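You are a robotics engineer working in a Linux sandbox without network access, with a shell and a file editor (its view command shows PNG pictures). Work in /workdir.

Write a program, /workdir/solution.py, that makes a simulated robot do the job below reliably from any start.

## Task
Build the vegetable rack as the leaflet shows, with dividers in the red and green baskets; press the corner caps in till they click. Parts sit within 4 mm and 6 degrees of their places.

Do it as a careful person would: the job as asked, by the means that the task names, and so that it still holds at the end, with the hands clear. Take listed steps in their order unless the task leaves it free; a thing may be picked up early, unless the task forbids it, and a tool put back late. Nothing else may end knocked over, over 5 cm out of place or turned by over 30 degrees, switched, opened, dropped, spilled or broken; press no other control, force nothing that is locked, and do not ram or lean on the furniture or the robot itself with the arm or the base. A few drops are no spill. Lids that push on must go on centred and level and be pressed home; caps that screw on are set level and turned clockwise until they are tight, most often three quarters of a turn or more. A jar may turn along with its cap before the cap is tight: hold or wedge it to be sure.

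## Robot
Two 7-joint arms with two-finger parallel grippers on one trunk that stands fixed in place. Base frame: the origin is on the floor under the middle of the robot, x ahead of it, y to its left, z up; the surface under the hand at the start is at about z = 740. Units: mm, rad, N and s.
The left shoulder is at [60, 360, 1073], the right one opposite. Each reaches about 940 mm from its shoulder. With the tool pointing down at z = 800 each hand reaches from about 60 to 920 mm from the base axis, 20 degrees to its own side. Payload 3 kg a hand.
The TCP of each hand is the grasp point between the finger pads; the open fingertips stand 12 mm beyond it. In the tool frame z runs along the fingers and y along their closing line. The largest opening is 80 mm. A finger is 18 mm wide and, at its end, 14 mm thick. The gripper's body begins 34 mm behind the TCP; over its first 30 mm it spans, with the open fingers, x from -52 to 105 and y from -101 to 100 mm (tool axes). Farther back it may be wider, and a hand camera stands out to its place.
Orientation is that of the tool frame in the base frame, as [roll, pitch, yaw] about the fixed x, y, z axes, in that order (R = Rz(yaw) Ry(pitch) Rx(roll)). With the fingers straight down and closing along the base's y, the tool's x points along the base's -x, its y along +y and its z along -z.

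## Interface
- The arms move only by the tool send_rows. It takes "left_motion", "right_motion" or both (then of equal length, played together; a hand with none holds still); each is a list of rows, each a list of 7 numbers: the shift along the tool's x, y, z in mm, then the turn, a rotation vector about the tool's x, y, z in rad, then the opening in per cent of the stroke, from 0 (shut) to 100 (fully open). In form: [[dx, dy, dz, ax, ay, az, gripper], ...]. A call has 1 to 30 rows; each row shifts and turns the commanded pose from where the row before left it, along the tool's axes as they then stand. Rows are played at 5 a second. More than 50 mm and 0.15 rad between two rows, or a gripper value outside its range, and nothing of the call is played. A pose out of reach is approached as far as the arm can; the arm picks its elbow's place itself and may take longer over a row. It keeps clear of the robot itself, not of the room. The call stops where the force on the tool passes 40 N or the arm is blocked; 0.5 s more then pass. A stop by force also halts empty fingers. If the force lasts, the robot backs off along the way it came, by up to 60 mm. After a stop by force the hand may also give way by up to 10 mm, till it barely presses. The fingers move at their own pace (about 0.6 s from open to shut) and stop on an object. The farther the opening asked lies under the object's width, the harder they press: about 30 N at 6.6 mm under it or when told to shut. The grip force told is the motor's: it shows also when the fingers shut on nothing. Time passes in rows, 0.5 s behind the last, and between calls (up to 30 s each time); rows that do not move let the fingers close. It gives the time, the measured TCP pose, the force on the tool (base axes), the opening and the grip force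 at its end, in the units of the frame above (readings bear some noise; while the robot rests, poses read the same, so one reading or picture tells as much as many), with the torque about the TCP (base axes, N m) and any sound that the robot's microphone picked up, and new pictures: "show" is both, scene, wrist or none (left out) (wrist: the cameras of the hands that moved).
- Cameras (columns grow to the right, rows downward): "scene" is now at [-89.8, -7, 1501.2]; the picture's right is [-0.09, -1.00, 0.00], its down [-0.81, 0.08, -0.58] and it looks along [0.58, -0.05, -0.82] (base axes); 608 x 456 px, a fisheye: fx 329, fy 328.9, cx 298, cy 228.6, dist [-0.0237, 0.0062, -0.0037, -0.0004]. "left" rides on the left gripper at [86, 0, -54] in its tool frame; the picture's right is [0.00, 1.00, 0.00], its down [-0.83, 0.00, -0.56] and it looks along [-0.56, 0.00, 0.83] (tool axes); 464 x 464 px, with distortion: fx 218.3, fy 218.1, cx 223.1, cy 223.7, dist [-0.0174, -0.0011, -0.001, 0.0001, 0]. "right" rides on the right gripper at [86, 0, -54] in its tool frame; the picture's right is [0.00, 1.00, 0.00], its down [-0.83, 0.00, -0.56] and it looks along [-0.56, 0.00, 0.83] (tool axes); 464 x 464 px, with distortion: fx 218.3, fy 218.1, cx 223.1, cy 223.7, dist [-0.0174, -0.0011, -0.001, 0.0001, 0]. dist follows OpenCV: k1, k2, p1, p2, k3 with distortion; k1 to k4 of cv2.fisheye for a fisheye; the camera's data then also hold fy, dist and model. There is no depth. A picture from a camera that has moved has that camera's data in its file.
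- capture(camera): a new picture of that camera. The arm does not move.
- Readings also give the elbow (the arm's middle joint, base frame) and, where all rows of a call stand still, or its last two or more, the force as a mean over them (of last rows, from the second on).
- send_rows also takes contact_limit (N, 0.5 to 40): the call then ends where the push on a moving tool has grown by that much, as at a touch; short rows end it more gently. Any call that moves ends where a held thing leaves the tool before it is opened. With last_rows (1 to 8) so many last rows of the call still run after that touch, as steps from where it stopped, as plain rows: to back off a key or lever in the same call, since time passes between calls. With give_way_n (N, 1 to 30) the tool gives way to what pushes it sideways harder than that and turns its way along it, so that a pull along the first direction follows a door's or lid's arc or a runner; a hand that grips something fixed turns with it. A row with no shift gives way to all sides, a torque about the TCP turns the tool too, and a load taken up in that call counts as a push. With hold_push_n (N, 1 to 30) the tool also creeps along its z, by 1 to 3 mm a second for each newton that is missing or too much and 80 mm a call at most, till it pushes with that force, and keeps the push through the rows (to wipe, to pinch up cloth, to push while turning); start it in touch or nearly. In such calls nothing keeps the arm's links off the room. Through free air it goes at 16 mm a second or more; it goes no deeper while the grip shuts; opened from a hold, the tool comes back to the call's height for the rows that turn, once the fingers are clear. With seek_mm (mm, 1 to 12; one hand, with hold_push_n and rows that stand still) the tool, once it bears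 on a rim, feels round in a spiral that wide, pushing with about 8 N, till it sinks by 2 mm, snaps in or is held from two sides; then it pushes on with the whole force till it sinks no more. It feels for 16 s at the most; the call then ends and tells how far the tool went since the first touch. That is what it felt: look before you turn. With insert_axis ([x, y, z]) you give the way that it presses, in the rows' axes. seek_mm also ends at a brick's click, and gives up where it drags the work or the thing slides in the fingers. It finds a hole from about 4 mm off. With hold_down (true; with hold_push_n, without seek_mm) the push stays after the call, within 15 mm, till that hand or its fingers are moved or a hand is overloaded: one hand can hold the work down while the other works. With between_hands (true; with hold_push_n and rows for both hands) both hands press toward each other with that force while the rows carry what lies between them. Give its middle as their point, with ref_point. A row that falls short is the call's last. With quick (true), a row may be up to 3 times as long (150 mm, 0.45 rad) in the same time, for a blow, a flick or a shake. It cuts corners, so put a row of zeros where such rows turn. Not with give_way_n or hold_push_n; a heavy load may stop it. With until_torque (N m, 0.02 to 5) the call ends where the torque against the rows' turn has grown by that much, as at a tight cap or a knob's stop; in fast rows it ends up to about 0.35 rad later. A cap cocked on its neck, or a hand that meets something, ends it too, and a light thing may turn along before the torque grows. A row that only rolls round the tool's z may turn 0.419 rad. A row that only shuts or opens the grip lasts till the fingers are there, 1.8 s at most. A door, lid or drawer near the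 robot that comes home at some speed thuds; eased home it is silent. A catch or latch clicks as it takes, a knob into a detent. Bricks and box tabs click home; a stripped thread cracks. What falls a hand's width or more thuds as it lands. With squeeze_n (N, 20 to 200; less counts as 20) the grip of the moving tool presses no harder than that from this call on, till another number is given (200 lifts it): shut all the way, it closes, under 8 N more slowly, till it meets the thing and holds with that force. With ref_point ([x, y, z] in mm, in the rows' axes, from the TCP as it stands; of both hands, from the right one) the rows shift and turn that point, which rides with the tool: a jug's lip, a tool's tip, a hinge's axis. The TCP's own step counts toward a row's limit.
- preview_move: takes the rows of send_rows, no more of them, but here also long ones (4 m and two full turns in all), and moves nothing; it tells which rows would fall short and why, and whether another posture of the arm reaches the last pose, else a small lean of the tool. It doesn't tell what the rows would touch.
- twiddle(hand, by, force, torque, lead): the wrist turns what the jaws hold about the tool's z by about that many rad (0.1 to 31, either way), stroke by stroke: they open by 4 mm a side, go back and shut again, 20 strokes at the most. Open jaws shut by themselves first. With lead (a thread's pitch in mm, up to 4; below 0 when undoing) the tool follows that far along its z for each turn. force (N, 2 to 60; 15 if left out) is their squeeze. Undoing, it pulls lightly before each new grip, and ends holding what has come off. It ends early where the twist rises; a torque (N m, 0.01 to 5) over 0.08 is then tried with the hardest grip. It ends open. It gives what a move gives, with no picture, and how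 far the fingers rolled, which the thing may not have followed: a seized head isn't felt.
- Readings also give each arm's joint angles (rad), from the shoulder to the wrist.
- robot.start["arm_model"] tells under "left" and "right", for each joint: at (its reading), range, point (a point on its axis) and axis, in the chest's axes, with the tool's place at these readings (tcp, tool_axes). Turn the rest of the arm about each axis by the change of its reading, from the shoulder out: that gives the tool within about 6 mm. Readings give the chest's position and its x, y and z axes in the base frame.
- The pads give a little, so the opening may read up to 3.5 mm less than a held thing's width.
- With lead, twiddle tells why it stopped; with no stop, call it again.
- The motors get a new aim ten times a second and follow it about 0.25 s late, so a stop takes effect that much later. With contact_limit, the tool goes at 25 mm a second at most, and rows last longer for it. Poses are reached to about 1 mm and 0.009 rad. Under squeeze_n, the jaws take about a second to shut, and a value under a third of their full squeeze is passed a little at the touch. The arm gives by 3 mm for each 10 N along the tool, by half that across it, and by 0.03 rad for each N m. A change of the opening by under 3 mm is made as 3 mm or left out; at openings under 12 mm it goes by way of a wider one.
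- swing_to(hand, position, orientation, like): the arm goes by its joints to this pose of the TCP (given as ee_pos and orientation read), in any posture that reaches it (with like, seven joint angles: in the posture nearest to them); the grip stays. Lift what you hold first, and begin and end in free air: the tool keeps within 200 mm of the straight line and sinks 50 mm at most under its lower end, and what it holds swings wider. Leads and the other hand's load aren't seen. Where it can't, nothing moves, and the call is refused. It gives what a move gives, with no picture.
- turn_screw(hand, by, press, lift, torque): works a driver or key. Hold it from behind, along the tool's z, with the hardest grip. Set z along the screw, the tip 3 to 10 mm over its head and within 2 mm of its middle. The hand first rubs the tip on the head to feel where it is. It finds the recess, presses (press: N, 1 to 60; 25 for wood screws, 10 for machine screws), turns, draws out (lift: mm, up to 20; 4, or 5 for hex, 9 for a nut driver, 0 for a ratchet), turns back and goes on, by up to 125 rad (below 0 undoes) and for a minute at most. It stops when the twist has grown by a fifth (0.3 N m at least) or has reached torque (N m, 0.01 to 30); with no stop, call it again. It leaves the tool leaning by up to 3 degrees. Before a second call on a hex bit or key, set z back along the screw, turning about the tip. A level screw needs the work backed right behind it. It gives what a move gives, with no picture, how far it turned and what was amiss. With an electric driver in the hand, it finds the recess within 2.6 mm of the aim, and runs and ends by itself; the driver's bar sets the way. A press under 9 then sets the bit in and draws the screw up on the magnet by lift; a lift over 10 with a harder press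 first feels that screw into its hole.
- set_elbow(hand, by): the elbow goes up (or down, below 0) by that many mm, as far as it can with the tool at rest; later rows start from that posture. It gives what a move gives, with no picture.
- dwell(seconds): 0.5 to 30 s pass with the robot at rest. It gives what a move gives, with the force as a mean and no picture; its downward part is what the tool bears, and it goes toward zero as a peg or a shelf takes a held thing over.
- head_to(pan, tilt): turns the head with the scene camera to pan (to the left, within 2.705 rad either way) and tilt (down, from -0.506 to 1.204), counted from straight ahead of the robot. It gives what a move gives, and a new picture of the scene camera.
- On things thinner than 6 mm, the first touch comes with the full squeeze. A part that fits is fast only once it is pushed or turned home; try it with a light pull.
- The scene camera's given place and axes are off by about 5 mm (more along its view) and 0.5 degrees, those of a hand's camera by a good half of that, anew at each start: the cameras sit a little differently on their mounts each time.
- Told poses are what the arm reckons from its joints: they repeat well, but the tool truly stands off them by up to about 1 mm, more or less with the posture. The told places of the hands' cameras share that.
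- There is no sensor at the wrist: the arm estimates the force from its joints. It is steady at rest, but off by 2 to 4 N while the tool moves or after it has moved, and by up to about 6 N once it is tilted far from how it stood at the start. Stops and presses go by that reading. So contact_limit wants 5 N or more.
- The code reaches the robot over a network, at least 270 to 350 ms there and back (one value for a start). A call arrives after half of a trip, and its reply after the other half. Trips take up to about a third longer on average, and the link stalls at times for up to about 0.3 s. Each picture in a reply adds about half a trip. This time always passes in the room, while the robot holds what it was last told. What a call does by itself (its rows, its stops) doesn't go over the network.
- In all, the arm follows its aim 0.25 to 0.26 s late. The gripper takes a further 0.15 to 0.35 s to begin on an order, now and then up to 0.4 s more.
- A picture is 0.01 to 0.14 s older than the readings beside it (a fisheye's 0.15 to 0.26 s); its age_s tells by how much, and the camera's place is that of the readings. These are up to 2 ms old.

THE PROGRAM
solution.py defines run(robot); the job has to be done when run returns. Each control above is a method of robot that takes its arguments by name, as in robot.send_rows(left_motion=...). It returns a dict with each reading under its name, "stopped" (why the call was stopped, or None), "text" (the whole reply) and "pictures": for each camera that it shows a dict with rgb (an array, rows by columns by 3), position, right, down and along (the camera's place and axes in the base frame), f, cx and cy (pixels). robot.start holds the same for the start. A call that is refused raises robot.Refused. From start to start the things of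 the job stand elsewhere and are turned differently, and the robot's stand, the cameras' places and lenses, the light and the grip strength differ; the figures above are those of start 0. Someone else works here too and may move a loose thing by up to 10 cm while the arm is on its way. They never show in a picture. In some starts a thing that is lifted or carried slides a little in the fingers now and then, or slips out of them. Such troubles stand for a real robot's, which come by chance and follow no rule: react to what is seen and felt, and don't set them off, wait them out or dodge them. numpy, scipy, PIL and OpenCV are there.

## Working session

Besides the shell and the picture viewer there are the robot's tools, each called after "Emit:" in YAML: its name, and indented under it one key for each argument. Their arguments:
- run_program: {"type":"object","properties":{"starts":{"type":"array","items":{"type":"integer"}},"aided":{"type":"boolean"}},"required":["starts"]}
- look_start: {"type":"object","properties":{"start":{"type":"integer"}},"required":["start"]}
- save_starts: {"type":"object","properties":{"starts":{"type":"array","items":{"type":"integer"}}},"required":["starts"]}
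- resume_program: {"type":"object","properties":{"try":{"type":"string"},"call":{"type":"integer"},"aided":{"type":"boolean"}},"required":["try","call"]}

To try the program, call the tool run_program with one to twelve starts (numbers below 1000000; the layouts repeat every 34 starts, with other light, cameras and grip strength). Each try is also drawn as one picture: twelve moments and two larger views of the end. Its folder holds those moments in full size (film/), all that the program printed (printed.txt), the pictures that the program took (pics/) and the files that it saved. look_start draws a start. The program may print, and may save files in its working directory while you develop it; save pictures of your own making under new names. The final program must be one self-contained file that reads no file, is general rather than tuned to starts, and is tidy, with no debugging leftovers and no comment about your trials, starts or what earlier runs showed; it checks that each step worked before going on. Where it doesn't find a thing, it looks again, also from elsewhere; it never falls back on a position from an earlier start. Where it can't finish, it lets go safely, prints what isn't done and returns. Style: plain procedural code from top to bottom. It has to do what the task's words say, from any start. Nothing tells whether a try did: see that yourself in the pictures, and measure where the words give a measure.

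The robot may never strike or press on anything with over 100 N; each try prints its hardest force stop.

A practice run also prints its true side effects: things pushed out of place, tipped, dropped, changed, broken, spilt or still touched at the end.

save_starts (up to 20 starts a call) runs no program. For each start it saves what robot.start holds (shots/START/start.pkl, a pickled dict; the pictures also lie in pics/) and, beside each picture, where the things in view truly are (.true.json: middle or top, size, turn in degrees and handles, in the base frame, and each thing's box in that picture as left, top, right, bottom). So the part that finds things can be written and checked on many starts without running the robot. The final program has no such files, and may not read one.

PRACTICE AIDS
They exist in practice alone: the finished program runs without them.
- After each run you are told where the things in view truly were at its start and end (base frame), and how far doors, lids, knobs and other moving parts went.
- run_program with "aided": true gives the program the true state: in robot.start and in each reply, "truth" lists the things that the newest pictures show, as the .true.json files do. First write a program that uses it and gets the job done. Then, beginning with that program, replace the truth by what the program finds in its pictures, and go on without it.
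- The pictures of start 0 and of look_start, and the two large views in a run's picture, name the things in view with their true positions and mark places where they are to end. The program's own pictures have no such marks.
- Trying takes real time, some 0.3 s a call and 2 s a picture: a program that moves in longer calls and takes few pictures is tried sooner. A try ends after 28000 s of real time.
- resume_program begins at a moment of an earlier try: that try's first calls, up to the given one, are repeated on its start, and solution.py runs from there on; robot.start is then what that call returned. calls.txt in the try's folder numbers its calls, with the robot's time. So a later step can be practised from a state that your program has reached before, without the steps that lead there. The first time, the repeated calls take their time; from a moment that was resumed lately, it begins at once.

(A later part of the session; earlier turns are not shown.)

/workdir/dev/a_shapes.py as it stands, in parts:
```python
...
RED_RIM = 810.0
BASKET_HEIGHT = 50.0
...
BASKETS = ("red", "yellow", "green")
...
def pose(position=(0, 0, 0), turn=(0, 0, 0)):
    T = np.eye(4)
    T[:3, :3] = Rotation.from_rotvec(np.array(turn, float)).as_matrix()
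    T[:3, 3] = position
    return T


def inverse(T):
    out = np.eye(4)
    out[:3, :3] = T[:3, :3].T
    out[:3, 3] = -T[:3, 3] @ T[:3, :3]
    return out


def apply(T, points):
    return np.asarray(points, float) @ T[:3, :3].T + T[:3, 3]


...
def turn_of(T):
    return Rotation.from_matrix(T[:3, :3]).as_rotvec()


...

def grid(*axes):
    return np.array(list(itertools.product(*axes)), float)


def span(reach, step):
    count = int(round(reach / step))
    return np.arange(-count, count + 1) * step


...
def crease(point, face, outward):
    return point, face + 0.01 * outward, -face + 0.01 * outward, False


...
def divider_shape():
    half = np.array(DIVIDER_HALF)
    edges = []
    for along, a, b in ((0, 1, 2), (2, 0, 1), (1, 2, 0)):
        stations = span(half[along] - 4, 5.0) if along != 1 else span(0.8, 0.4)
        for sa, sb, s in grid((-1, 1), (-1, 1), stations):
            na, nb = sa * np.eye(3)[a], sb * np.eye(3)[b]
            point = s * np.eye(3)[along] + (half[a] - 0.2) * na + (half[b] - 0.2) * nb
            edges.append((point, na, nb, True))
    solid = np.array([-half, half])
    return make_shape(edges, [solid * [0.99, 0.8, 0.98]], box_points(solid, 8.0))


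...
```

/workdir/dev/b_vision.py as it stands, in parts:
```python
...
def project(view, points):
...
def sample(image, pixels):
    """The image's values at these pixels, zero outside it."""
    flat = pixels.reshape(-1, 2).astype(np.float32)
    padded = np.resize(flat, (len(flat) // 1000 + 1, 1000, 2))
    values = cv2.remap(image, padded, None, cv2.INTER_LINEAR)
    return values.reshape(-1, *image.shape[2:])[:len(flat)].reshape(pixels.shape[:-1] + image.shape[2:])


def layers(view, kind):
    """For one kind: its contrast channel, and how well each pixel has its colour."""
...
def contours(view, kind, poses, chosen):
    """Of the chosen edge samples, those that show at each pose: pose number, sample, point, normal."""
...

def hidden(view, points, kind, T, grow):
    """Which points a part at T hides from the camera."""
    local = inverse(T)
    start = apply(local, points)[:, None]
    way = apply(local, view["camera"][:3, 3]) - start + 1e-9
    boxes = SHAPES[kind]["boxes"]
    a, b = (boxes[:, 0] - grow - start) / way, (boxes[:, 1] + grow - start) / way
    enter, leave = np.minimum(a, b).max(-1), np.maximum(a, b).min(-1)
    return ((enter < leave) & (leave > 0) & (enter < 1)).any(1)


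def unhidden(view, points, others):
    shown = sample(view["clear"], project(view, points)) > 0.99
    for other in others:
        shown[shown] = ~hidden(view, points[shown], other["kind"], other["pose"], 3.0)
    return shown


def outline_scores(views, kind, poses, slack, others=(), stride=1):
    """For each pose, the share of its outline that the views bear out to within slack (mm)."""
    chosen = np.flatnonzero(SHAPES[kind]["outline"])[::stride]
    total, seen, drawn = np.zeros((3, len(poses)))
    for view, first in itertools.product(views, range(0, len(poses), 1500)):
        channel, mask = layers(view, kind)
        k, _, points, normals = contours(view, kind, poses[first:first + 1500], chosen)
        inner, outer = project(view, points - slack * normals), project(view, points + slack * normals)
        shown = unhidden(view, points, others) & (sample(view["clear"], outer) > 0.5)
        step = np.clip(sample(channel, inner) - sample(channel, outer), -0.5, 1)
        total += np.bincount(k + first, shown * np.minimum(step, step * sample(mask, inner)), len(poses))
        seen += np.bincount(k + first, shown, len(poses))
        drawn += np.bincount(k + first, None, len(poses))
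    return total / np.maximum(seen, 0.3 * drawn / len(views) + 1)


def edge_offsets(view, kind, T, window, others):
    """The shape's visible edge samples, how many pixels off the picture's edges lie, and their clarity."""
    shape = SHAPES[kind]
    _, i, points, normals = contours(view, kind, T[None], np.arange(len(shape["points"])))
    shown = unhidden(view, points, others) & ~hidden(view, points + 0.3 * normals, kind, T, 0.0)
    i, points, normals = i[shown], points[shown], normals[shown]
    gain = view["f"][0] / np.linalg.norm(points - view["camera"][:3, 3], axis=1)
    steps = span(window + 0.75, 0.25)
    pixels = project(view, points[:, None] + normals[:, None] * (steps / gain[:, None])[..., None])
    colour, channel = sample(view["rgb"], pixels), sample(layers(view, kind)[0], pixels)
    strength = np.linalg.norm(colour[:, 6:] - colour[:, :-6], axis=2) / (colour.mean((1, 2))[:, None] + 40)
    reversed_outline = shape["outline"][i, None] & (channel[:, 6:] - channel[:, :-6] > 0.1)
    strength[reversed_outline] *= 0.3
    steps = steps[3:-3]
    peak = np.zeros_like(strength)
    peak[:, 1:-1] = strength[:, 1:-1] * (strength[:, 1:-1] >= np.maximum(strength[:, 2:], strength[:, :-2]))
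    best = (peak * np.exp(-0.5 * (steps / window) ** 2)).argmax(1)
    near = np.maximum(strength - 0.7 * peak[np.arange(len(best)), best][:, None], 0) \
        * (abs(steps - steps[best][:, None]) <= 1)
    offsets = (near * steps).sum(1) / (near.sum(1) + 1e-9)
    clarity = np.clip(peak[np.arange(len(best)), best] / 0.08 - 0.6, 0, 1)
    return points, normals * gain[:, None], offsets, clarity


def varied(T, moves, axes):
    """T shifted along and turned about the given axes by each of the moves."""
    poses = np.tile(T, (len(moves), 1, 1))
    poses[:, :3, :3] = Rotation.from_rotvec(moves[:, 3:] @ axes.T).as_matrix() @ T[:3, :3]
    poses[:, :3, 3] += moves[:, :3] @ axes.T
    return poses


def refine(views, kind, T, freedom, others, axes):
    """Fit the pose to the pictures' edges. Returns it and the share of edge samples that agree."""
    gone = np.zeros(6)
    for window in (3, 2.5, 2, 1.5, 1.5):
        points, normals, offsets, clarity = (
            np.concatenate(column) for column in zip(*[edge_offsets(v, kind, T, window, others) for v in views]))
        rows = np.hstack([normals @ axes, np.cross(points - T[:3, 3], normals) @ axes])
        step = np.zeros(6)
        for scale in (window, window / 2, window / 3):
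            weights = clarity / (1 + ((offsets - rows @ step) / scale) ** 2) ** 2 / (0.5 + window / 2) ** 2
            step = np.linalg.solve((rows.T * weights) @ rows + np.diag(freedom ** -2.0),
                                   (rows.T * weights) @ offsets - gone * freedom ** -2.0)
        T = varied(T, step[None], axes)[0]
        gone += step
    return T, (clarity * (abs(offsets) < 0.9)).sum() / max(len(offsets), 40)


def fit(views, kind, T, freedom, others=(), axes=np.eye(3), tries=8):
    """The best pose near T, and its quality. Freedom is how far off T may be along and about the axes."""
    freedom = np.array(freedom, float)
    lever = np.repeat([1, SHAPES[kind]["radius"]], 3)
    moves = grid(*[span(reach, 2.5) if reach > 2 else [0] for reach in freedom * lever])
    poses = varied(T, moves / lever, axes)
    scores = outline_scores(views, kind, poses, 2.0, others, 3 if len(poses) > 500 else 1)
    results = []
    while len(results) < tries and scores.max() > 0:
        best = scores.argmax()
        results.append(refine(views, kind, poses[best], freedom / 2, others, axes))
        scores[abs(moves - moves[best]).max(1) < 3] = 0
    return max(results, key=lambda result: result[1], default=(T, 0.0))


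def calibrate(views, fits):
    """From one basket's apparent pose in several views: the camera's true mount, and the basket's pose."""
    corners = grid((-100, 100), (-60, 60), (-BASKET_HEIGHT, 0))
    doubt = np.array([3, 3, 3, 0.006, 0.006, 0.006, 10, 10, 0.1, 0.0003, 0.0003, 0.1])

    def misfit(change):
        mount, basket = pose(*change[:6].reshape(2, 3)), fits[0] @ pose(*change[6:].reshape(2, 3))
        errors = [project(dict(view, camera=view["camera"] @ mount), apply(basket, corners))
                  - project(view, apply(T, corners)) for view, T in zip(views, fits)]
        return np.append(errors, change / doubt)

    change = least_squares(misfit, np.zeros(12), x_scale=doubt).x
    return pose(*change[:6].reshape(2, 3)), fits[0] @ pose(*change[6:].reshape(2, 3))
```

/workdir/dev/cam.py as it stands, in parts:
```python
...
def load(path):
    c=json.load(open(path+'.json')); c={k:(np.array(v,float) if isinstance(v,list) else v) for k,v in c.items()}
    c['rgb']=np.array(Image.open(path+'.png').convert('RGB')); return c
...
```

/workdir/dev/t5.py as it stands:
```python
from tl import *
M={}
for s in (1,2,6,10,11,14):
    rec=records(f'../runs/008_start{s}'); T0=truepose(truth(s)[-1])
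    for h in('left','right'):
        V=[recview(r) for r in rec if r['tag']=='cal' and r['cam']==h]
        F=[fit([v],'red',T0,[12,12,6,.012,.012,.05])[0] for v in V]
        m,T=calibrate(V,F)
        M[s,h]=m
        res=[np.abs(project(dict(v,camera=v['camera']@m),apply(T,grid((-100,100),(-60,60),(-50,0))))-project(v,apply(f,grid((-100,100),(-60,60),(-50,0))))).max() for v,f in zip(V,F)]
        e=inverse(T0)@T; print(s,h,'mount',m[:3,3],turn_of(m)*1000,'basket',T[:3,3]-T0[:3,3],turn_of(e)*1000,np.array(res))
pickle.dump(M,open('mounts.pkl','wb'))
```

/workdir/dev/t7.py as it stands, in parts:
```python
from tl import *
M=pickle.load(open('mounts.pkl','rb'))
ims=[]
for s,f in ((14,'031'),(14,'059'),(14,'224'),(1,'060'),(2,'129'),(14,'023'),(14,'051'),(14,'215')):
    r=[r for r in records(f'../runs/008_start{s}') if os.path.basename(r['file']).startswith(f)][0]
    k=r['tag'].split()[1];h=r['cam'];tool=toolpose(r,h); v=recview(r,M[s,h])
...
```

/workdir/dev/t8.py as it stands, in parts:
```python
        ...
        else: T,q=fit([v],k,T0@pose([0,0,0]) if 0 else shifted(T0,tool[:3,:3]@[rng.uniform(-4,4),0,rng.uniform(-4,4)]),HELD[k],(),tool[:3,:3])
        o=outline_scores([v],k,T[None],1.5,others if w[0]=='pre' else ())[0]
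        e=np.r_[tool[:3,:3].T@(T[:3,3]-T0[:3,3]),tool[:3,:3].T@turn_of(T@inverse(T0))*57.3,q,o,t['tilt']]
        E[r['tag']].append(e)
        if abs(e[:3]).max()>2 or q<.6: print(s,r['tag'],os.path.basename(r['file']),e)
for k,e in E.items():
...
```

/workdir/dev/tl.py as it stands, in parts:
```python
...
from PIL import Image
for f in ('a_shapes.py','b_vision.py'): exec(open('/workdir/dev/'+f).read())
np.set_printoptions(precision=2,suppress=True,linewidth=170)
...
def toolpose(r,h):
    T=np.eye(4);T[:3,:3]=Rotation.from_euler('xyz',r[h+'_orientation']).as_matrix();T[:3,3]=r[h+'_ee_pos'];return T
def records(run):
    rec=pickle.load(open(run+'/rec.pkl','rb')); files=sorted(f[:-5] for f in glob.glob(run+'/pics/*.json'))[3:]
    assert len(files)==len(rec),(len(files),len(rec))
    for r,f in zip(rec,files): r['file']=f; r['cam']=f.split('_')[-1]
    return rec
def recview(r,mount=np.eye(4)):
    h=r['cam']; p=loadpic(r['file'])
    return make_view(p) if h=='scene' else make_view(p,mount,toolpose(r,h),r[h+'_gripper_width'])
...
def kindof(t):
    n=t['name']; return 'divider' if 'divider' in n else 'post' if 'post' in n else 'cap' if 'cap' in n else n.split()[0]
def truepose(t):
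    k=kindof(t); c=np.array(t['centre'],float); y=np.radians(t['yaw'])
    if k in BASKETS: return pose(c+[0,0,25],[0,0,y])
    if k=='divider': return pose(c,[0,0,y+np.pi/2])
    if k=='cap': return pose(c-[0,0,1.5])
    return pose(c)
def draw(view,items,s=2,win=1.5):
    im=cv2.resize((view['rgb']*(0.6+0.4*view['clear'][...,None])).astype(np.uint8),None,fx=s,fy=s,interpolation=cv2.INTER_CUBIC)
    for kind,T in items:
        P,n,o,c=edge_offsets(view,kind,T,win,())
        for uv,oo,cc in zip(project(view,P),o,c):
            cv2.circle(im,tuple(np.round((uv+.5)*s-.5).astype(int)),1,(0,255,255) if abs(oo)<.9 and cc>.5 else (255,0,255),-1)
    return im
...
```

View /workdir/v/a.png

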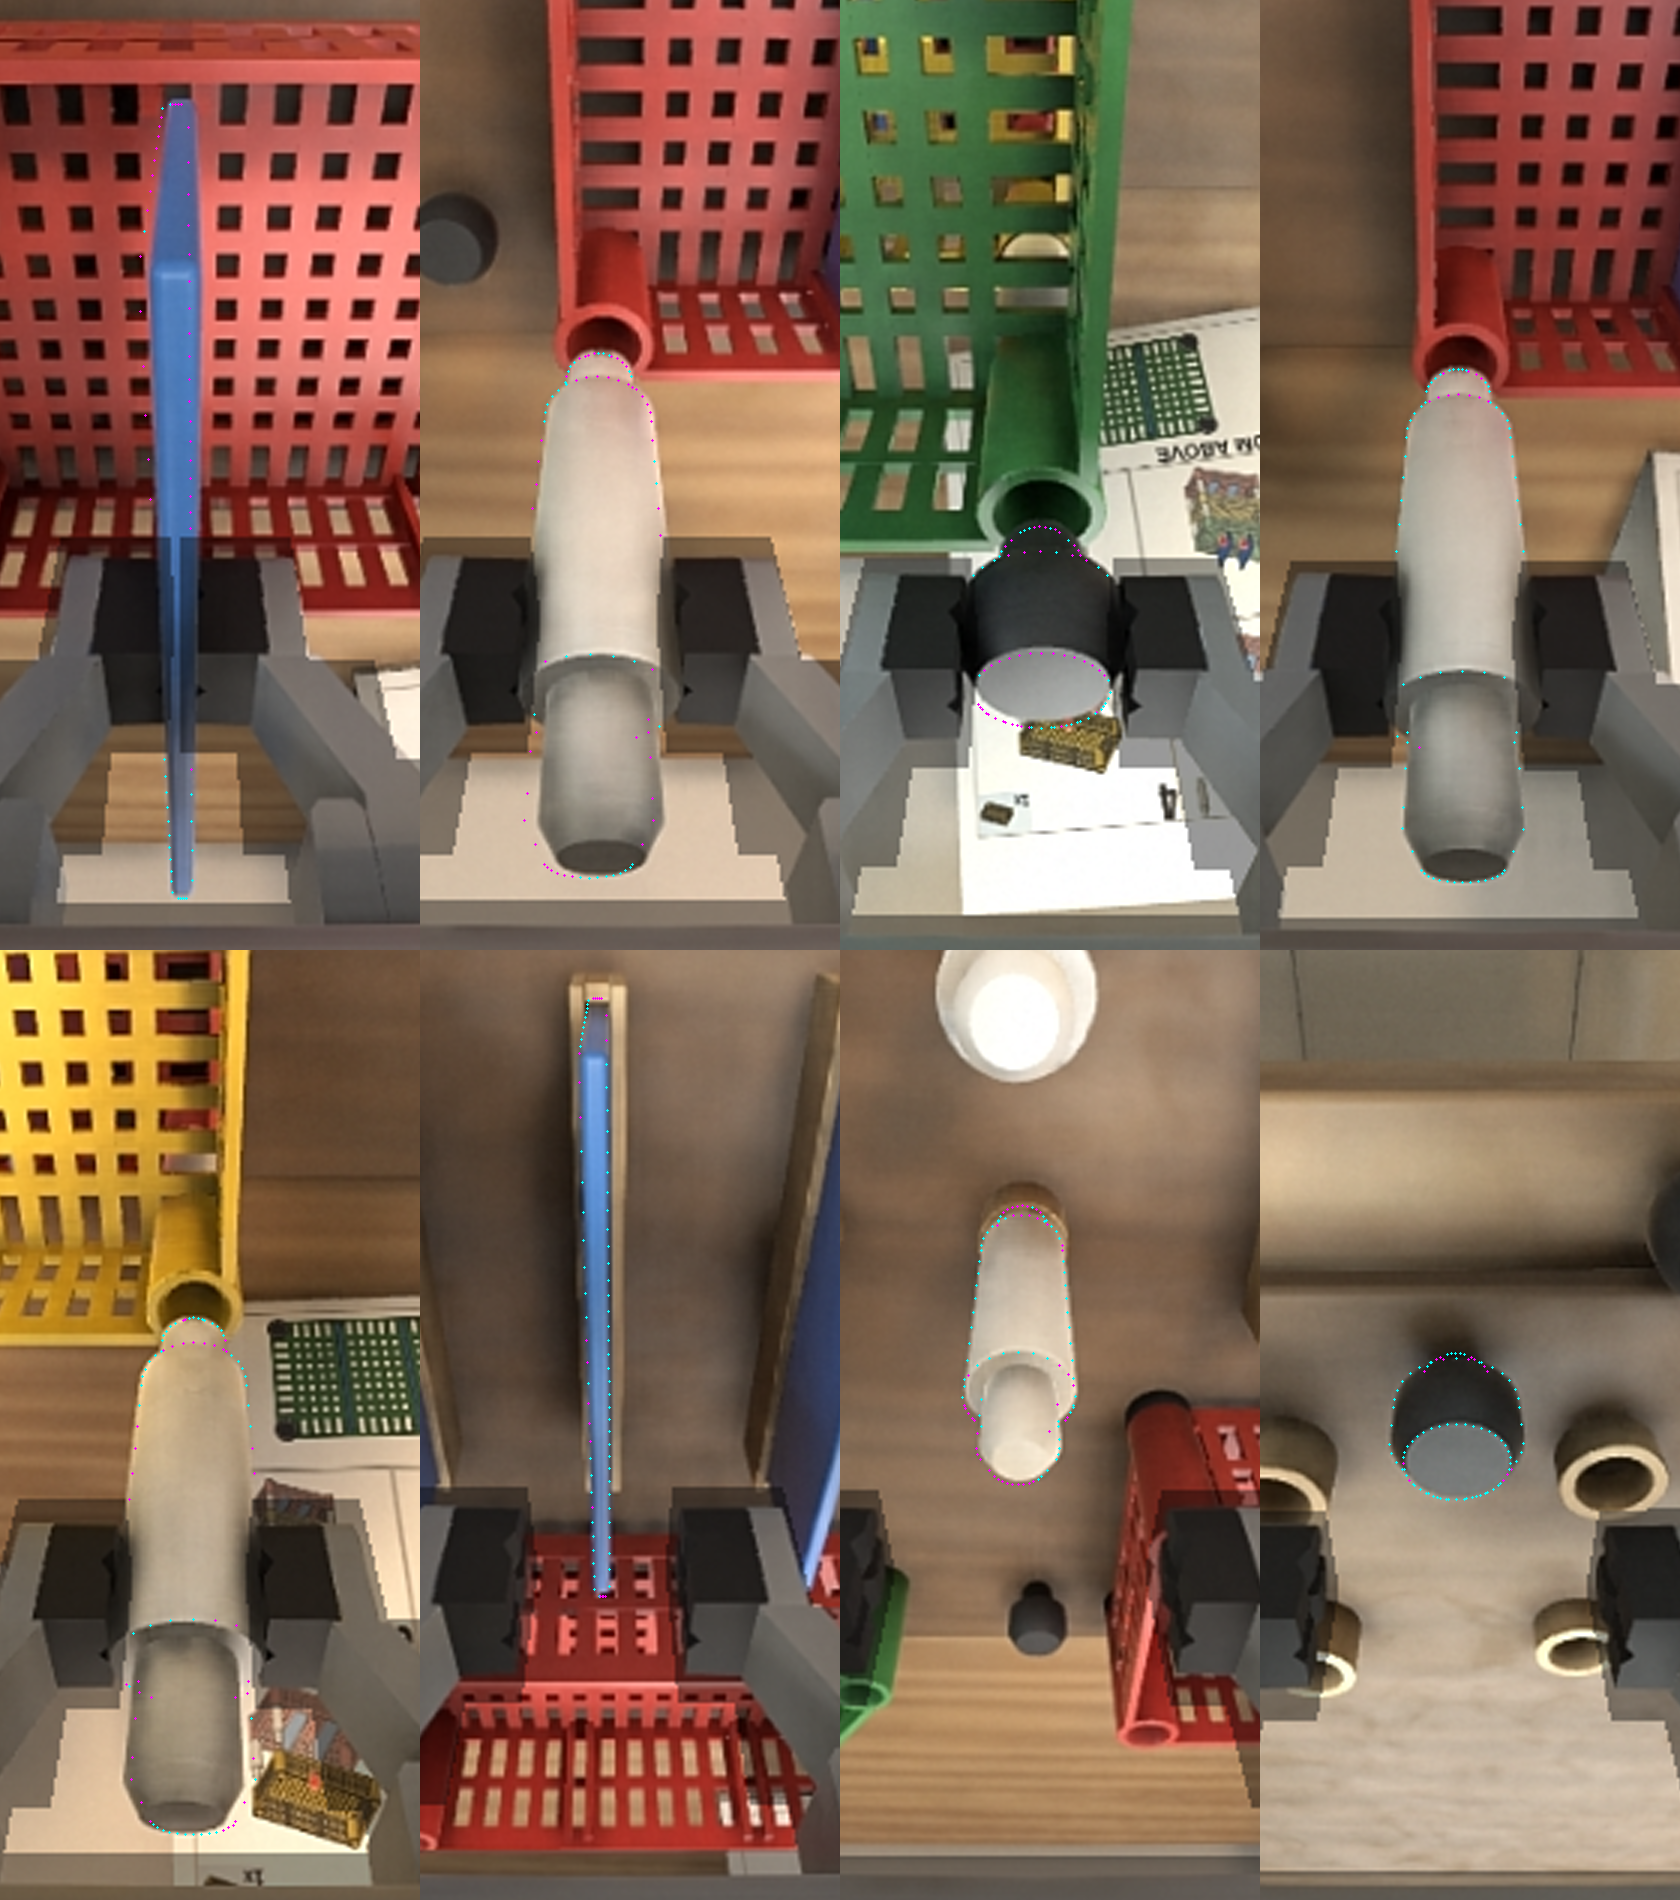

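```bash
cd /workdir/dev; python3 - <<'E'
s=open('a_shapes.py').read()
s=s.replace('''            edges.append((point, na, nb, True))
''','''            edges.append((point, na, nb, True))
            if along == 1:
                edges += [crease(point, na, nb)] * 2
''')
s=s.replace('''def grid(*axes):''','''def heading(T):
    return np.arctan2(T[1, 0], T[0, 0])


def grid(*axes):''')
open('a_shapes.py','w').write(s)
s=open('b_vision.py').read()
s=s.replace('''    gain = view["f"][0] / np.linalg.norm(points - view["camera"][:3, 3], axis=1)
''','''    gain = np.minimum(view["f"][0] / np.linalg.norm(points - view["camera"][:3, 3], axis=1), 1.5)
''')
s=s.replace('''    results = []
    while len(results) < tries and scores.max() > 0:''','''    results = [refine(views, kind, T, freedom / 2, others, axes)]
    while len(results) < tries and scores.max() > 0:''')
s=s.replace('''    return max(results, key=lambda result: result[1], default=(T, 0.0))''','''
    def merit(result):
        move = np.append(result[0][:3, 3] - T[:3, 3], turn_of(result[0] @ inverse(T))).reshape(2, 3) @ axes
        return result[1] - 0.05 * np.sum((move.ravel() / freedom) ** 2)

    return max(results, key=merit)''')
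s=s.replace("(clarity * (abs(offsets) < 0.9)).sum()","(clarity * np.exp(-(offsets / 1.2) ** 2)).sum()")
s=s.replace('''    corners = grid((-100, 100), (-60, 60), (-BASKET_HEIGHT, 0))
''','''    corners = grid((-100, 100), (-60, 60), (-BASKET_HEIGHT, 0))
    level = pose([*fits[0][:2, 3], RED_RIM], heading(fits[0]) * Z)
''').replace("fits[0] @ pose(*change","level @ pose(*change")
open('b_vision.py','w').write(s)
E
python3 t5.py; sed -i 's/^HELD=.*/HELD=dict(post=[5,2,8,.02,.12,1e-4],cap=[5,2,5,.02,.2,1e-4],divider=[5,2,8,.02,.08,.02],yellow=[8,2,6,.02,.04,.015],green=[8,2,6,.02,.04,.015])/; s/if abs(e\[:3\]).max()>2 or q<.6/if abs(e[:3]).max()>2 and (s,h)!=(6,"left")/' t8.py; python3 t8.py
```

```text
1 left mount [0.69 0.44 2.42] [-1.12 -4.47 -2.52] basket [-0.95  0.42 -0.01] [-0.    0.01 -2.28] [0.2  0.21 0.33]
1 right mount [-1.9  -1.58 -2.48] [ 2.59 -1.58 -4.68] basket [ 0.12  1.02 -0.01] [0.01 0.   0.88] [0.63 0.58 0.43]
2 left mount [ 0.87 -1.46 -1.1 ] [ 1.31 -2.13 -0.12] basket [-0.15 -0.54 -0.02] [-0.   -0.   -4.75] [0.3  0.43 0.68]
2 right mount [ 1.25 -0.64  1.21] [-1.67  0.56 -1.44] basket [ 0.55 -0.51  0.01] [-0.   0.  -2.1] [0.45 0.27 0.37]
6 left mount [ 0.01 -2.33  2.98] [ 2.82 -2.6   5.73] basket [ 0.65 -0.39  0.02] [ 0.01 -0.   -9.7 ] [1.12 0.5  1.13]
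6 right mount [-0.35 -0.49 -0.96] [-0.32 -2.88 -1.  ] basket [ 1.03 -0.79 -0.03] [-0.01  0.   -7.42] [0.73 0.38 1.14]
10 left mount [ 0.81 -0.21 -6.69] [-0.05  4.94 -2.65] basket [-0.72  0.44 -0.02] [-0.02 -0.01  1.5 ] [0.45 0.28 0.52]
10 right mount [ 0.49  3.66 -0.06] [-1.9   2.78 -3.61] basket [ 0.1   1.17 -0.02] [-0.    0.    3.97] [0.56 0.23 0.74]
11 left mount [0.31 2.62 0.84] [-1.11 -1.23  1.92] basket [0.39 0.62 0.01] [-0.  -0.   4.3] [0.24 0.18 0.31]
11 right mount [ 1.14 -2.48 -1.86] [-1.3   1.85  1.02] basket [ 0.27 -0.87 -0.01] [-0.   -0.   -5.56] [0.48 0.38 0.74]
14 left mount [-1.65 -1.37 -1.28] [ 4.44  0.2  -0.06] basket [-0.09 -0.2  -0.  ] [-0.01 -0.02 -1.79] [0.29 0.27 0.21]
14 right mount [1.27 1.75 1.03] [-4.07  1.69  1.03] basket [-0.73  0.16 -0.02] [-0.01 -0.01 -2.78] [0.52 0.34 0.76]
1 hover divider 032_right [ 3.61  0.76 -4.22  0.12  0.68 -0.02  0.97  0.51  0.  ]
1 hover divider 046_right [ 3.55  0.85 -2.36  0.17  0.97  0.12  0.96  0.51  0.  ]
1 hover post 093_left [ 2.43 -0.1  -3.79  0.06  1.5  -0.    0.74  0.57  0.  ]
1 hover post 132_left [-0.09 -0.43  3.05 -0.05 -1.16  0.    0.69  0.52  0.  ]
1 hover post 145_left [ 2.33  0.34 -0.86  0.25 -0.18 -0.    0.72  0.4   1.  ]
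1 hover post 160_right [-0.26  0.4   3.15  0.01 -1.75 -0.    0.66  0.66  0.  ]
1 hover divider 196_right [ 1.46  0.35 -4.34 -0.1  -1.07  0.31  0.97  0.67  0.  ]
1 hover divider 208_right [ 1.37  0.06 -4.67 -0.1  -1.17  0.25  0.95  0.67  0.  ]
2 hover post 059_right [-0.71 -0.77  2.82  0.01 -2.15 -0.    0.73  0.63  0.  ]
2 hover post 073_right [-1.2  -0.54  3.37  0.07 -1.93 -0.    0.67  0.68  0.  ]
2 hover post 157_right [ 2.02 -0.56 -4.44 -0.    1.29 -0.    0.67  0.3   0.  ]
6 hover post 059_right [ 1.19 -1.23 -4.13  0.41  0.46 -0.    0.7   0.53  1.  ]
6 hover post 158_right [-3.51 -1.26  4.18  0.7  -0.09  0.    0.65  0.52  1.  ]
6 hover post 170_right [ 2.29 -0.82 -4.92  0.36  0.2   0.    0.63  0.56  2.  ]
6 hover divider 194_right [-0.31 -0.74 -3.23 -0.15 -0.72 -0.28  0.84  0.67  0.  ]
10 hover divider 046_right [ 1.1   1.33 -2.66  0.1  -0.36 -0.05  0.99  0.88  0.  ]
10 hover post 092_left [ 2.43  0.74 -4.91 -0.2   2.    0.    0.6   0.49  1.  ]
10 hover post 131_left [-2.54  0.54  4.   -0.03  0.38 -0.    0.6   0.27  0.  ]
10 hover green 183_right [-0.54  0.51 -3.14 -0.1  -0.32 -0.35  0.67  0.36  0.  ]
11 pre divider 024_right [-5.64 -0.52 -0.13 -0.01 -0.01  0.33  0.74  0.75  0.  ]
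11 hover post 061_right [-0.13 -0.87 -3.02 -0.03  2.3  -0.    0.65  0.52  0.  ]
11 hover post 106_left [ 0.29  0.19  2.23  0.09 -2.71 -0.    0.66  0.49  1.  ]
11 hover post 144_left [-1.07  0.55  3.14  0.4  -0.91 -0.    0.64  0.07  1.  ]
11 hover post 159_right [-0.4  -0.47  2.72  0.08 -2.56 -0.01  0.66  0.35  0.  ]
11 hover post 172_right [ 3.75 -0.33 -5.19  0.02  0.49  0.    0.56  0.49  0.  ]
11 hover cap 225_left [-2.06  0.17  1.05 -0.02 -0.45  0.    0.78  0.14  0.  ]
14 hover divider 045_right [ 1.92  0.52 -6.    0.07 -1.17  0.21  0.98  0.85  0.  ]
14 hover post 091_left [-0.12  0.08 -2.48  0.36  2.97 -0.    0.72  0.47  0.  ]
14 hover post 105_left [-1.04  0.31  2.97  0.32 -1.23 -0.    0.72  0.63  0.  ]
14 hover post 130_left [ 2.69 -0.15 -2.41  0.32 -0.9   0.    0.62  0.3   1.  ]
14 hover divider 194_right [ 1.25  0.19 -3.71 -0.09 -0.49  0.28  0.97  0.68  0.  ]
pre divider 24 
  mean [ 0.07  0.08 -0.02  0.07 -0.    0.13  0.8   0.78  0.  ] 
  std  [1.4  0.79 0.1  0.12 0.01 0.2  0.04 0.1  0.  ] 
  minq [0.72 0.38]
hover divider 23 
  mean [ 0.57 -0.05 -1.57 -0.01 -0.11  0.11  0.95  0.68  0.  ] 
  std  [1.23 0.77 1.94 0.12 0.53 0.18 0.04 0.13 0.  ] 
  minq [0.84 0.51]
pre post 48 
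  mean [-0.18  0.17 -0.02  0.    0.    0.    0.81  0.67  0.  ] 
  std  [0.79 0.7  0.05 0.01 0.   0.   0.06 0.11 0.  ] 
  minq [0.56 0.08]
hover post 45 
  mean [ 0.1   0.06 -0.15  0.08  0.18 -0.    0.75  0.41  0.53] 
  std  [1.38 0.71 2.45 0.38 1.26 0.   0.09 0.17 0.54] 
  minq [ 0.56 -0.09]
pre yellow 6 
  mean [-0.44 -0.15 -0.19  0.02  0.02  0.18  0.9   0.81  0.  ] 
  std  [0.78 0.64 0.42 0.15 0.17 0.42 0.11 0.07 0.  ] 
  minq [0.66 0.66]
hover yellow 5 
  mean [ 0.02  0.21 -0.13  0.24 -0.26  0.2   0.95  0.45  0.  ] 
  std  [0.47 0.71 0.24 0.14 0.15 0.27 0.01 0.06 0.  ] 
  minq [0.95 0.38]
pre green 6 
  mean [ 0.18 -0.27  0.12 -0.01 -0.01  0.25  0.94  0.8   0.  ] 
  std  [0.88 0.87 0.15 0.07 0.07 0.3  0.01 0.09 0.  ] 
  minq [0.93 0.66]
hover green 6 
  mean [-0.17 -0.38  0.11  0.03 -0.12  0.09  0.83  0.48  0.  ] 
  std  [0.98 0.79 1.62 0.26 0.25 0.21 0.08 0.07 0.  ] 
  minq [0.67 0.36]
pre cap 10 
  mean [-0.2   0.11  0.02  0.    0.   -0.    0.77  0.73  0.  ] 
  std  [0.69 0.35 0.03 0.   0.   0.   0.09 0.11 0.  ] 
  minq [0.55 0.45]
hover cap 8 
  mean [-0.04 -0.08  0.1  -0.    0.65 -0.    0.83  0.13  0.38] 
  std  [1.36 0.49 0.61 0.06 0.91 0.   0.04 0.12 0.99] 
  minq [ 0.76 -0.03]
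```

```bash
cd /workdir/dev; python3 - <<'E'
s=open('b_vision.py').read()
a=s.index('def outline_scores'); b=s.index('def edge_offsets')
s=s[:a]+'''def colour_step(view, kind, inner, outer):
    """How much each pair of pixels looks like the inside and the outside of this kind of part."""
    channel, mask = layers(view, kind)
    step = np.clip(sample(channel, inner) - sample(channel, outer), -0.5, 1)
    return np.minimum(step, step * sample(mask, inner))


def any_step(view, kind, inner, outer):
    return np.tanh(np.linalg.norm(sample(view["log"], inner) - sample(view["log"], outer), axis=-1) / 0.3)


def shape_scores(views, kind, poses, evidence, slack, others=(), stride=1):
    """For each pose, the share of its edges that the views bear out to within slack (mm)."""
    chosen = np.flatnonzero(SHAPES[kind]["outline"] | (evidence is any_step))[::stride]
    total, seen, drawn = np.zeros((3, len(poses)))
    for view, first in itertools.product(views, range(0, len(poses), 1500)):
        k, _, points, normals = contours(view, kind, poses[first:first + 1500], chosen)
        inner, outer = project(view, points - slack * normals), project(view, points + slack * normals)
        shown = unhidden(view, points, others) & (sample(view["clear"], outer) > 0.5)
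        total += np.bincount(k + first, shown * evidence(view, kind, inner, outer), len(poses))
        seen += np.bincount(k + first, shown, len(poses))
        drawn += np.bincount(k + first, None, len(poses))
    return total / np.maximum(seen, 0.3 * drawn / len(views) + 1)


'''+s[b:]
a=s.index('def fit('); b=s.index('def calibrate')
s=s[:a]+'''def fit(views, kind, T, freedom, others=(), axes=np.eye(3)):
    """The best pose near T, and its quality. Freedom is how far off T may be along and about the axes."""
    freedom = np.array(freedom, float)
    lever = np.repeat([1, SHAPES[kind]["radius"]], 3)
    starts = [T]
    for evidence, step, slack in PASSES:
        moves = grid(*[span(reach, step) if reach > 2 else [0] for reach in freedom * lever])
        poses = varied(T, moves / lever, axes)
        stride = 1 if len(poses) < 3000 and kind not in BASKETS else 3
        scores = shape_scores(views, kind, poses, evidence, slack, others, stride)
        for _ in range(4):
            starts.append(poses[scores.argmax()])
            scores[abs(moves - moves[scores.argmax()]).max(1) < 3] = -1

    def merit(result):
        move = np.append(result[0][:3, 3] - T[:3, 3], turn_of(result[0] @ inverse(T))).reshape(2, 3) @ axes
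        return result[1] - PEN * np.sum((move.ravel() / freedom) ** 2)

    return max((refine(views, kind, start, freedom / 2, others, axes) for start in starts), key=merit)

PASSES=((colour_step, 2.5, 2.0), (any_step, 1.5, 1.0))
PEN=0.02

'''+s[b:]
open('b_vision.py','w').write(s)
E
sed -i 's/outline_scores(\[v\],k,T\[None\],1.5,/shape_scores([v],k,T[None],colour_step,1.5,/' t8.py; time python3 t8.py
```

```text
1 hover divider 032_right [ 1.76  0.79 -4.87  0.01 -1.27  0.07  0.98  0.65  0.  ]
1 hover divider 046_right [ 2.88  0.71 -6.28 -0.01 -1.66  0.31  0.97  0.67  0.  ]
1 hover post 132_left [-0.09 -0.43  3.05 -0.05 -1.16  0.    0.69  0.52  0.  ]
1 hover divider 196_right [ 1.36  0.35 -4.04 -0.1  -1.02  0.32  0.97  0.67  0.  ]
1 hover divider 208_right [ 1.33  0.06 -4.51 -0.1  -1.08  0.25  0.95  0.67  0.  ]
2 hover divider 193_right [ 1.97 -0.21 -2.6  -0.09  1.32  0.23  0.97  0.37  0.  ]
2 hover cap 223_left [-2.03 -0.51  1.11 -0.02 -0.25 -0.    0.86  0.26  0.  ]
6 hover divider 045_right [-0.08 -1.36 -3.28 -0.18 -0.76  0.23  0.95  0.76  0.  ]
6 hover post 059_right [ 1.19 -1.23 -4.13  0.41  0.46 -0.    0.7   0.53  1.  ]
10 hover divider 046_right [ 1.19  1.32 -3.04  0.1  -0.46 -0.04  0.99  0.89  0.  ]
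10 hover post 092_left [ 0.04  0.6   3.64 -0.51 -2.03  0.01  0.65  0.51  1.  ]
10 hover post 105_left [ 3.71  0.81 -5.2  -0.38  0.27  0.    0.7   0.61  1.  ]
10 hover post 131_left [-2.54  0.54  4.   -0.03  0.38 -0.    0.6   0.27  0.  ]
10 hover divider 207_right [ 2.21  1.47 -3.06  0.32  0.46 -0.13  0.95  0.6   0.  ]
11 hover divider 031_right [ 1.54 -0.79 -6.11 -0.06 -1.43  0.32  0.97  0.66  0.  ]
11 hover post 061_right [-2.26 -0.91  3.77 -0.11 -0.71  0.    0.64  0.57  0.  ]
11 hover post 106_left [ 3.67  0.73 -0.96  0.04  5.47  0.    0.7   0.02  1.  ]
11 hover post 144_left [-1.07  0.55  3.14  0.4  -0.91 -0.    0.64  0.07  1.  ]
11 hover cap 225_left [-2.06  0.17  1.05 -0.02 -0.45  0.    0.78  0.14  0.  ]
14 hover divider 031_right [ 1.64  0.53 -2.91  0.04 -0.37  0.36  0.99  0.94  0.  ]
14 hover divider 045_right [ 1.93  0.52 -6.01  0.07 -1.16  0.21  0.99  0.85  0.  ]
14 hover post 130_left [ 2.69 -0.15 -2.41  0.32 -0.9   0.    0.62  0.3   1.  ]
14 hover divider 194_right [ 1.61  0.25 -5.1  -0.06 -0.8   0.24  0.98  0.69  0.  ]
pre divider 24 
  mean [ 0.14  0.07 -0.01  0.07 -0.    0.15  0.81  0.78  0.  ] 
  std  [0.83 0.79 0.1  0.11 0.01 0.2  0.03 0.11 0.  ] 
  minq [0.77 0.38]
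hover divider 23 
  mean [ 0.76 -0.06 -2.46 -0.02 -0.36  0.14  0.95  0.68  0.  ] 
  std  [1.09 0.77 2.24 0.11 0.69 0.17 0.04 0.14 0.  ] 
  minq [0.85 0.37]
pre post 48 
  mean [-0.18  0.16 -0.02  0.    0.    0.    0.81  0.67  0.  ] 
  std  [0.78 0.69 0.04 0.01 0.01 0.   0.06 0.11 0.  ] 
  minq [0.56 0.08]
hover post 45 
  mean [-0.19  0.06  0.11  0.08  0.59  0.    0.8   0.34  0.53] 
  std  [1.27 0.73 1.71 0.43 1.   0.   0.08 0.16 0.54] 
  minq [ 0.6  -0.09]
pre yellow 6 
  mean [ 0.   -0.2  -0.26  0.01 -0.05  0.23  0.95  0.81  0.  ] 
  std  [0.52 0.59 0.37 0.15 0.03 0.32 0.01 0.08 0.  ] 
  minq [0.93 0.64]
hover yellow 5 
  mean [ 0.01  0.2  -0.11  0.21 -0.25  0.19  0.95  0.45  0.  ] 
  std  [0.46 0.72 0.27 0.16 0.16 0.26 0.01 0.06 0.  ] 
  minq [0.95 0.38]
pre green 6 
  mean [ 0.18 -0.27  0.12 -0.01 -0.01  0.25  0.94  0.8   0.  ] 
  std  [0.88 0.87 0.15 0.07 0.07 0.3  0.01 0.09 0.  ] 
  minq [0.93 0.66]
hover green 6 
  mean [ 0.42 -0.33  0.27 -0.12 -0.2   0.06  0.91  0.48  0.  ] 
  std  [0.99 0.81 0.57 0.24 0.17 0.14 0.01 0.04 0.  ] 
  minq [0.89 0.39]
pre cap 10 
  mean [-0.2   0.12  0.02  0.    0.   -0.    0.77  0.73  0.  ] 
  std  [0.69 0.33 0.03 0.   0.   0.   0.09 0.11 0.  ] 
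  minq [0.56 0.45]
hover cap 8 
  mean [-0.43 -0.09  0.3  -0.    0.47  0.    0.84  0.13  0.38] 
  std  [1.44 0.51 0.71 0.07 0.86 0.   0.05 0.11 0.99] 
  minq [ 0.76 -0.03]
real	1m35.996s
user	2m39.102s
sys	0m4.292s
```

```bash
cd /workdir/dev; cat > t9.py <<'E'
from tl import *
import collections
M=pickle.load(open('mounts.pkl','rb'))
E=collections.defaultdict(list)
for s in (1,2,6,10,11,14):
    for r in records(f'../runs/008_start{s}'):
        w=r['tag'].split()
        if w[0] not in('pre','hover') or w[1] in BASKETS: continue
        k=w[1];h=r['cam'];tool=toolpose(r,h); v=recview(r,M[s,h])
        if (s,h)==(6,'left'): continue
        c=[t for t in r['truth'] if kindof(t)==k]
        t=min(c,key=lambda t:np.linalg.norm(np.array(t['centre'])-tool[:3,3])); T0=truepose(t)
        if np.linalg.norm((T0[:3,3]-tool[:3,3]))>130: continue
        T,q=refine([v],k,T0,np.array([.15,1,.15,.01,.002,.005]),(),tool[:3,:3])
        P,n,o,cl=edge_offsets(v,k,T,2.0,())
        g=np.linalg.norm(n,axis=1); L=apply(inverse(T),P); nl=(n/g[:,None])@T[:3,:3]; nt=(n/g[:,None])@tool[:3,:3]
        for l,a,b,oo,c,gg in zip(L,nl,nt,o/g,cl,g):
            if c<.8: continue
            side='side' if abs(b[1])>.8 else 'end' if abs(b[1])<.5 else None
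            if side is None: continue
            if k=='divider': key=(side,) if side=='side' else (side,int(np.sign((l@T[:3,:3].T)[0])),int(np.sign(l[2])))
            else: key=(side,round(np.hypot(*l[:2]),1),round(l[2]) if side=='end' else int(np.sign(l[2])), int(np.sign(b[0])) if side=='end' else 0)
            E[(k,w[0])+key].append(oo)
for k in sorted(E):
    e=np.array(E[k])
    if len(e)>25: print(*k,len(e),np.round(np.percentile(e,[25,50,75]),2))
E
python3 t9.py
```

```text
cap hover end 4.8 -12 1 52 [-0.08  0.35  0.47]
cap hover end 9.7 15 -1 142 [-0.21 -0.09  0.1 ]
cap hover end 9.7 15 1 80 [-0.27 -0.16  0.05]
cap hover end 12.5 0 1 29 [-0.51  0.03  0.57]
cap hover side 7.0 -1 0 32 [0.05 0.11 0.29]
cap pre end 4.8 -12 1 31 [-0.14  0.03  0.29]
cap pre end 9.7 15 -1 98 [-0.42  0.01  0.26]
cap pre end 9.7 15 1 70 [-0.55 -0.33 -0.14]
cap pre end 12.5 0 1 50 [-0.65 -0.22  0.47]
cap pre side 9.7 1 0 93 [-0.33 -0.17  0.01]
cap pre side 12.5 1 0 86 [-0.51 -0.21 -0.03]
divider hover end -1 -1 345 [-0.32  0.06  0.39]
divider hover end -1 1 230 [-0.44 -0.06  0.11]
divider hover end 1 1 192 [-0.03  0.16  0.33]
divider hover side 1233 [-0.04  0.08  0.21]
divider pre end -1 -1 246 [-0.62  0.34  0.99]
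divider pre end -1 1 230 [-0.58 -0.37  0.1 ]
divider pre end 1 1 360 [-0.1   0.07  0.2 ]
divider pre side 1719 [-0.12  0.06  0.28]
post hover end 5.0 -48 1 167 [-0.39 -0.05  0.22]
post hover end 5.0 48 -1 459 [-0.09  0.12  0.3 ]
post hover end 6.2 -46 1 87 [-0.08  0.23  0.55]
post hover end 7.4 -44 1 126 [-0.06  0.26  0.52]
post hover end 11.0 -30 1 64 [0.18 0.65 0.97]
post hover end 11.0 30 -1 136 [-0.23  0.05  0.5 ]
post hover end 11.0 30 1 248 [-0.64 -0.46 -0.11]
post hover side 5.0 1 0 33 [-0.12  0.01  0.19]
post hover side 6.2 1 0 88 [-0.09  0.06  0.23]
post hover side 7.4 -1 0 242 [-0.21 -0.04  0.18]
post hover side 7.4 1 0 284 [-0.37 -0.16  0.04]
post hover side 11.0 -1 0 600 [-0.04  0.07  0.16]
post hover side 11.0 1 0 70 [-0.05  0.07  0.15]
post pre end 5.0 48 -1 308 [-0.05  0.11  0.36]
post pre end 7.4 -44 1 195 [-0.5  -0.05  0.65]
post pre end 11.0 -30 1 186 [-0.45 -0.1   0.24]
post pre end 11.0 30 1 201 [-0.87 -0.51 -0.29]
post pre side 7.4 -1 0 234 [-0.63  0.03  0.86]
post pre side 7.4 1 0 468 [-0.11  0.    0.15]
post pre side 11.0 -1 0 689 [-0.01  0.12  0.31]
post pre side 11.0 1 0 1041 [-0.12  0.    0.13]
```

```bash
cd /workdir/dev; python3 - <<'E'
s=open('a_shapes.py').read()
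s=s.replace("(half[a] - 0.2) * na + (half[b] - 0.2) * nb","(half[a] - 0.1) * na + (half[b] - 0.1) * nb")
open('a_shapes.py','w').write(s)
s=open('b_vision.py').read()
s=s.replace('''def hidden(view, points, kind, T, grow):
    """Which points a part at T hides from the camera."""''','''def hidden(view, points, kind, T, grow, behind=0.0):
    """Which points a part at T hides from the camera; with behind, also those that it stands behind."""''')
s=s.replace("(leave > 0) & (enter < 1)","(leave > -behind) & (enter < 1)")
s=s.replace('''    i, points, normals = i[shown], points[shown], normals[shown]
''','''    shown &= ~(shape["outline"][i] & hidden(view, points + normals, kind, T, 0.0, 1.0))
    i, points, normals = i[shown], points[shown], normals[shown]
''')
s=s.replace('''    return points, normals * gain[:, None], offsets, clarity
''','''    return points, normals * gain[:, None], gain * shape["outline"][i], offsets, clarity
''')
a=s.index('def refine('); b=s.index('def fit(')
s=s[:a]+'''def refine(views, kind, T, freedom, others, axes):
    """Fit the pose to the pictures' edges. Returns it and the share of edge samples that agree.

    A seventh unknown lets the whole outline swell a little, as blur and glare make it do.
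    """
    stiffness, gone = np.append(freedom, 0.3) ** -2.0, np.zeros(7)
    for window in (3, 2.5, 2, 1.5, 1.5):
        points, normals, swell, offsets, clarity = (
            np.concatenate(column) for column in zip(*[edge_offsets(v, kind, T, window, others) for v in views]))
        rows = np.column_stack([normals @ axes, np.cross(points - T[:3, 3], normals) @ axes, swell])
        step = np.zeros(7)
        for scale in (window, window / 2, window / 3):
            weights = clarity / (1 + ((offsets - rows @ step) / scale) ** 2) ** 2 / (0.5 + window / 2) ** 2
            step = np.linalg.solve((rows.T * weights) @ rows + np.diag(stiffness),
                                   (rows.T * weights) @ offsets - gone * stiffness)
        T = varied(T, step[None, :6], axes)[0]
        gone[:6] += step[:6]
    return T, (clarity * np.exp(-((offsets - rows @ step) / 1.2) ** 2)).sum() / max(len(offsets), 40)


'''+s[b:]
open('b_vision.py','w').write(s)
E
sed -i 's/P,n,o,c=edge_offsets/P,n,_,o,c=edge_offsets/' tl.py; sed -i '1s/^/import os; os.environ["OMP_NUM_THREADS"]=os.environ["OPENBLAS_NUM_THREADS"]="1"\n/' tl.py;  time python3 t8.py
```

```text
1 pre divider 024_right [-2.02  1.21  0.14  0.05  0.01 -0.05  0.76  0.89  0.  ]
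1 hover divider 046_right [ 3.42  0.85 -2.21  0.18  0.96  0.12  0.96  0.51  0.  ]
1 hover post 132_left [-0.16 -0.4   3.19 -0.04 -1.29  0.    0.72  0.53  0.  ]
1 hover divider 208_right [ 0.89  0.09 -3.4  -0.07 -0.91  0.23  0.93  0.65  0.  ]
1 hover cap 243_left [ 3.23  0.25 -1.63 -0.02  1.34 -0.    0.92 -0.03  0.  ]
2 hover post 059_right [-2.1  -0.91  0.83 -0.18  1.21 -0.01  0.91  0.38  0.  ]
6 hover divider 045_right [-0.31 -1.31 -2.86 -0.16 -0.72  0.19  0.97  0.75  0.  ]
6 hover post 059_right [ 1.49 -1.2  -4.27  0.5   0.53 -0.    0.75  0.54  1.  ]
10 hover divider 031_right [-1.31  0.82  2.74  0.01  0.54 -0.1   0.99  1.    0.  ]
10 hover divider 046_right [ 1.05  1.33 -2.8   0.1  -0.44 -0.04  0.98  0.88  0.  ]
10 hover post 092_left [-0.18  0.63  3.79 -0.46 -2.03  0.01  0.69  0.52  1.  ]
10 hover post 105_left [ 4.    0.76 -5.35 -0.37  0.3   0.    0.76  0.61  1.  ]
10 hover post 131_left [-2.67  0.53  4.14 -0.06  0.34 -0.    0.64  0.27  0.  ]
10 hover divider 207_right [ 0.86  1.44  3.81  0.15 -2.86 -0.18  0.81  0.72  0.  ]
11 hover divider 031_right [ 1.55 -0.79 -6.42 -0.07 -1.57  0.34  0.97  0.66  0.  ]
11 hover post 061_right [-2.46 -0.91  3.94 -0.11 -0.82  0.    0.69  0.57  0.  ]
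11 hover post 106_left [ 0.27  0.14 -4.06  0.09  2.74  0.    0.69  0.55  1.  ]
11 hover post 144_left [-1.21  0.52  3.4   0.38 -1.   -0.    0.68  0.08  1.  ]
11 hover divider 195_right [ 2.27 -0.81 -1.8  -0.06  0.92 -0.2   0.86  0.41  0.  ]
14 hover divider 045_right [ 1.18  0.44 -3.6   0.06 -0.68  0.26  0.99  0.85  0.  ]
14 hover post 130_left [ 2.54 -0.15 -2.26  0.32 -0.84  0.    0.66  0.28  1.  ]
14 pre divider 199_right [ 3.16 -0.15 -0.15  0.39 -0.02  0.29  0.85  0.81  0.  ]
pre divider 24 
  mean [ 0.45  0.08 -0.04  0.11 -0.    0.16  0.82  0.76  0.  ] 
  std  [0.94 0.8  0.11 0.13 0.02 0.21 0.03 0.1  0.  ] 
  minq [0.76 0.38]
hover divider 23 
  mean [ 0.37 -0.04 -1.06 -0.01 -0.14  0.13  0.95  0.67  0.  ] 
  std  [1.07 0.78 2.08 0.1  0.85 0.18 0.05 0.14 0.  ] 
  minq [0.81 0.41]
pre post 48 
  mean [-0.14  0.16 -0.01  0.    0.    0.    0.81  0.67  0.  ] 
  std  [0.78 0.69 0.04 0.01 0.   0.   0.06 0.11 0.  ] 
  minq [0.55 0.08]
hover post 45 
  mean [-0.24  0.05  0.05  0.08  0.52  0.    0.84  0.35  0.53] 
  std  [1.22 0.72 1.87 0.43 0.77 0.   0.08 0.15 0.54] 
  minq [ 0.64 -0.09]
pre yellow 6 
  mean [ 0.   -0.19 -0.25  0.01 -0.05  0.23  0.95  0.81  0.  ] 
  std  [0.52 0.59 0.37 0.15 0.03 0.32 0.01 0.08 0.  ] 
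  minq [0.93 0.63]
hover yellow 5 
  mean [ 0.02  0.2  -0.18  0.27 -0.22  0.18  0.96  0.45  0.  ] 
  std  [0.46 0.7  0.26 0.11 0.18 0.25 0.01 0.06 0.  ] 
  minq [0.95 0.38]
pre green 6 
  mean [ 0.2  -0.25  0.08 -0.   -0.01  0.26  0.94  0.8   0.  ] 
  std  [0.88 0.87 0.14 0.06 0.07 0.3  0.01 0.09 0.  ] 
  minq [0.93 0.66]
hover green 6 
  mean [ 0.43 -0.34  0.19 -0.2  -0.16  0.07  0.91  0.48  0.  ] 
  std  [0.97 0.8  0.68 0.22 0.18 0.13 0.01 0.04 0.  ] 
  minq [0.89 0.41]
pre cap 10 
  mean [-0.3   0.63 -0.02  0.    0.   -0.    0.78  0.72  0.  ] 
  std  [0.63 1.48 0.12 0.   0.   0.   0.1  0.11 0.  ] 
  minq [0.54 0.46]
hover cap 8 
  mean [ 0.6  -0.07 -0.29 -0.01  0.83  0.    0.87  0.12  0.38] 
  std  [1.58 0.52 0.78 0.05 0.75 0.   0.05 0.11 0.99] 
  minq [ 0.78 -0.03]
real	1m36.557s
user	1m32.445s
sys	0m4.343s
```

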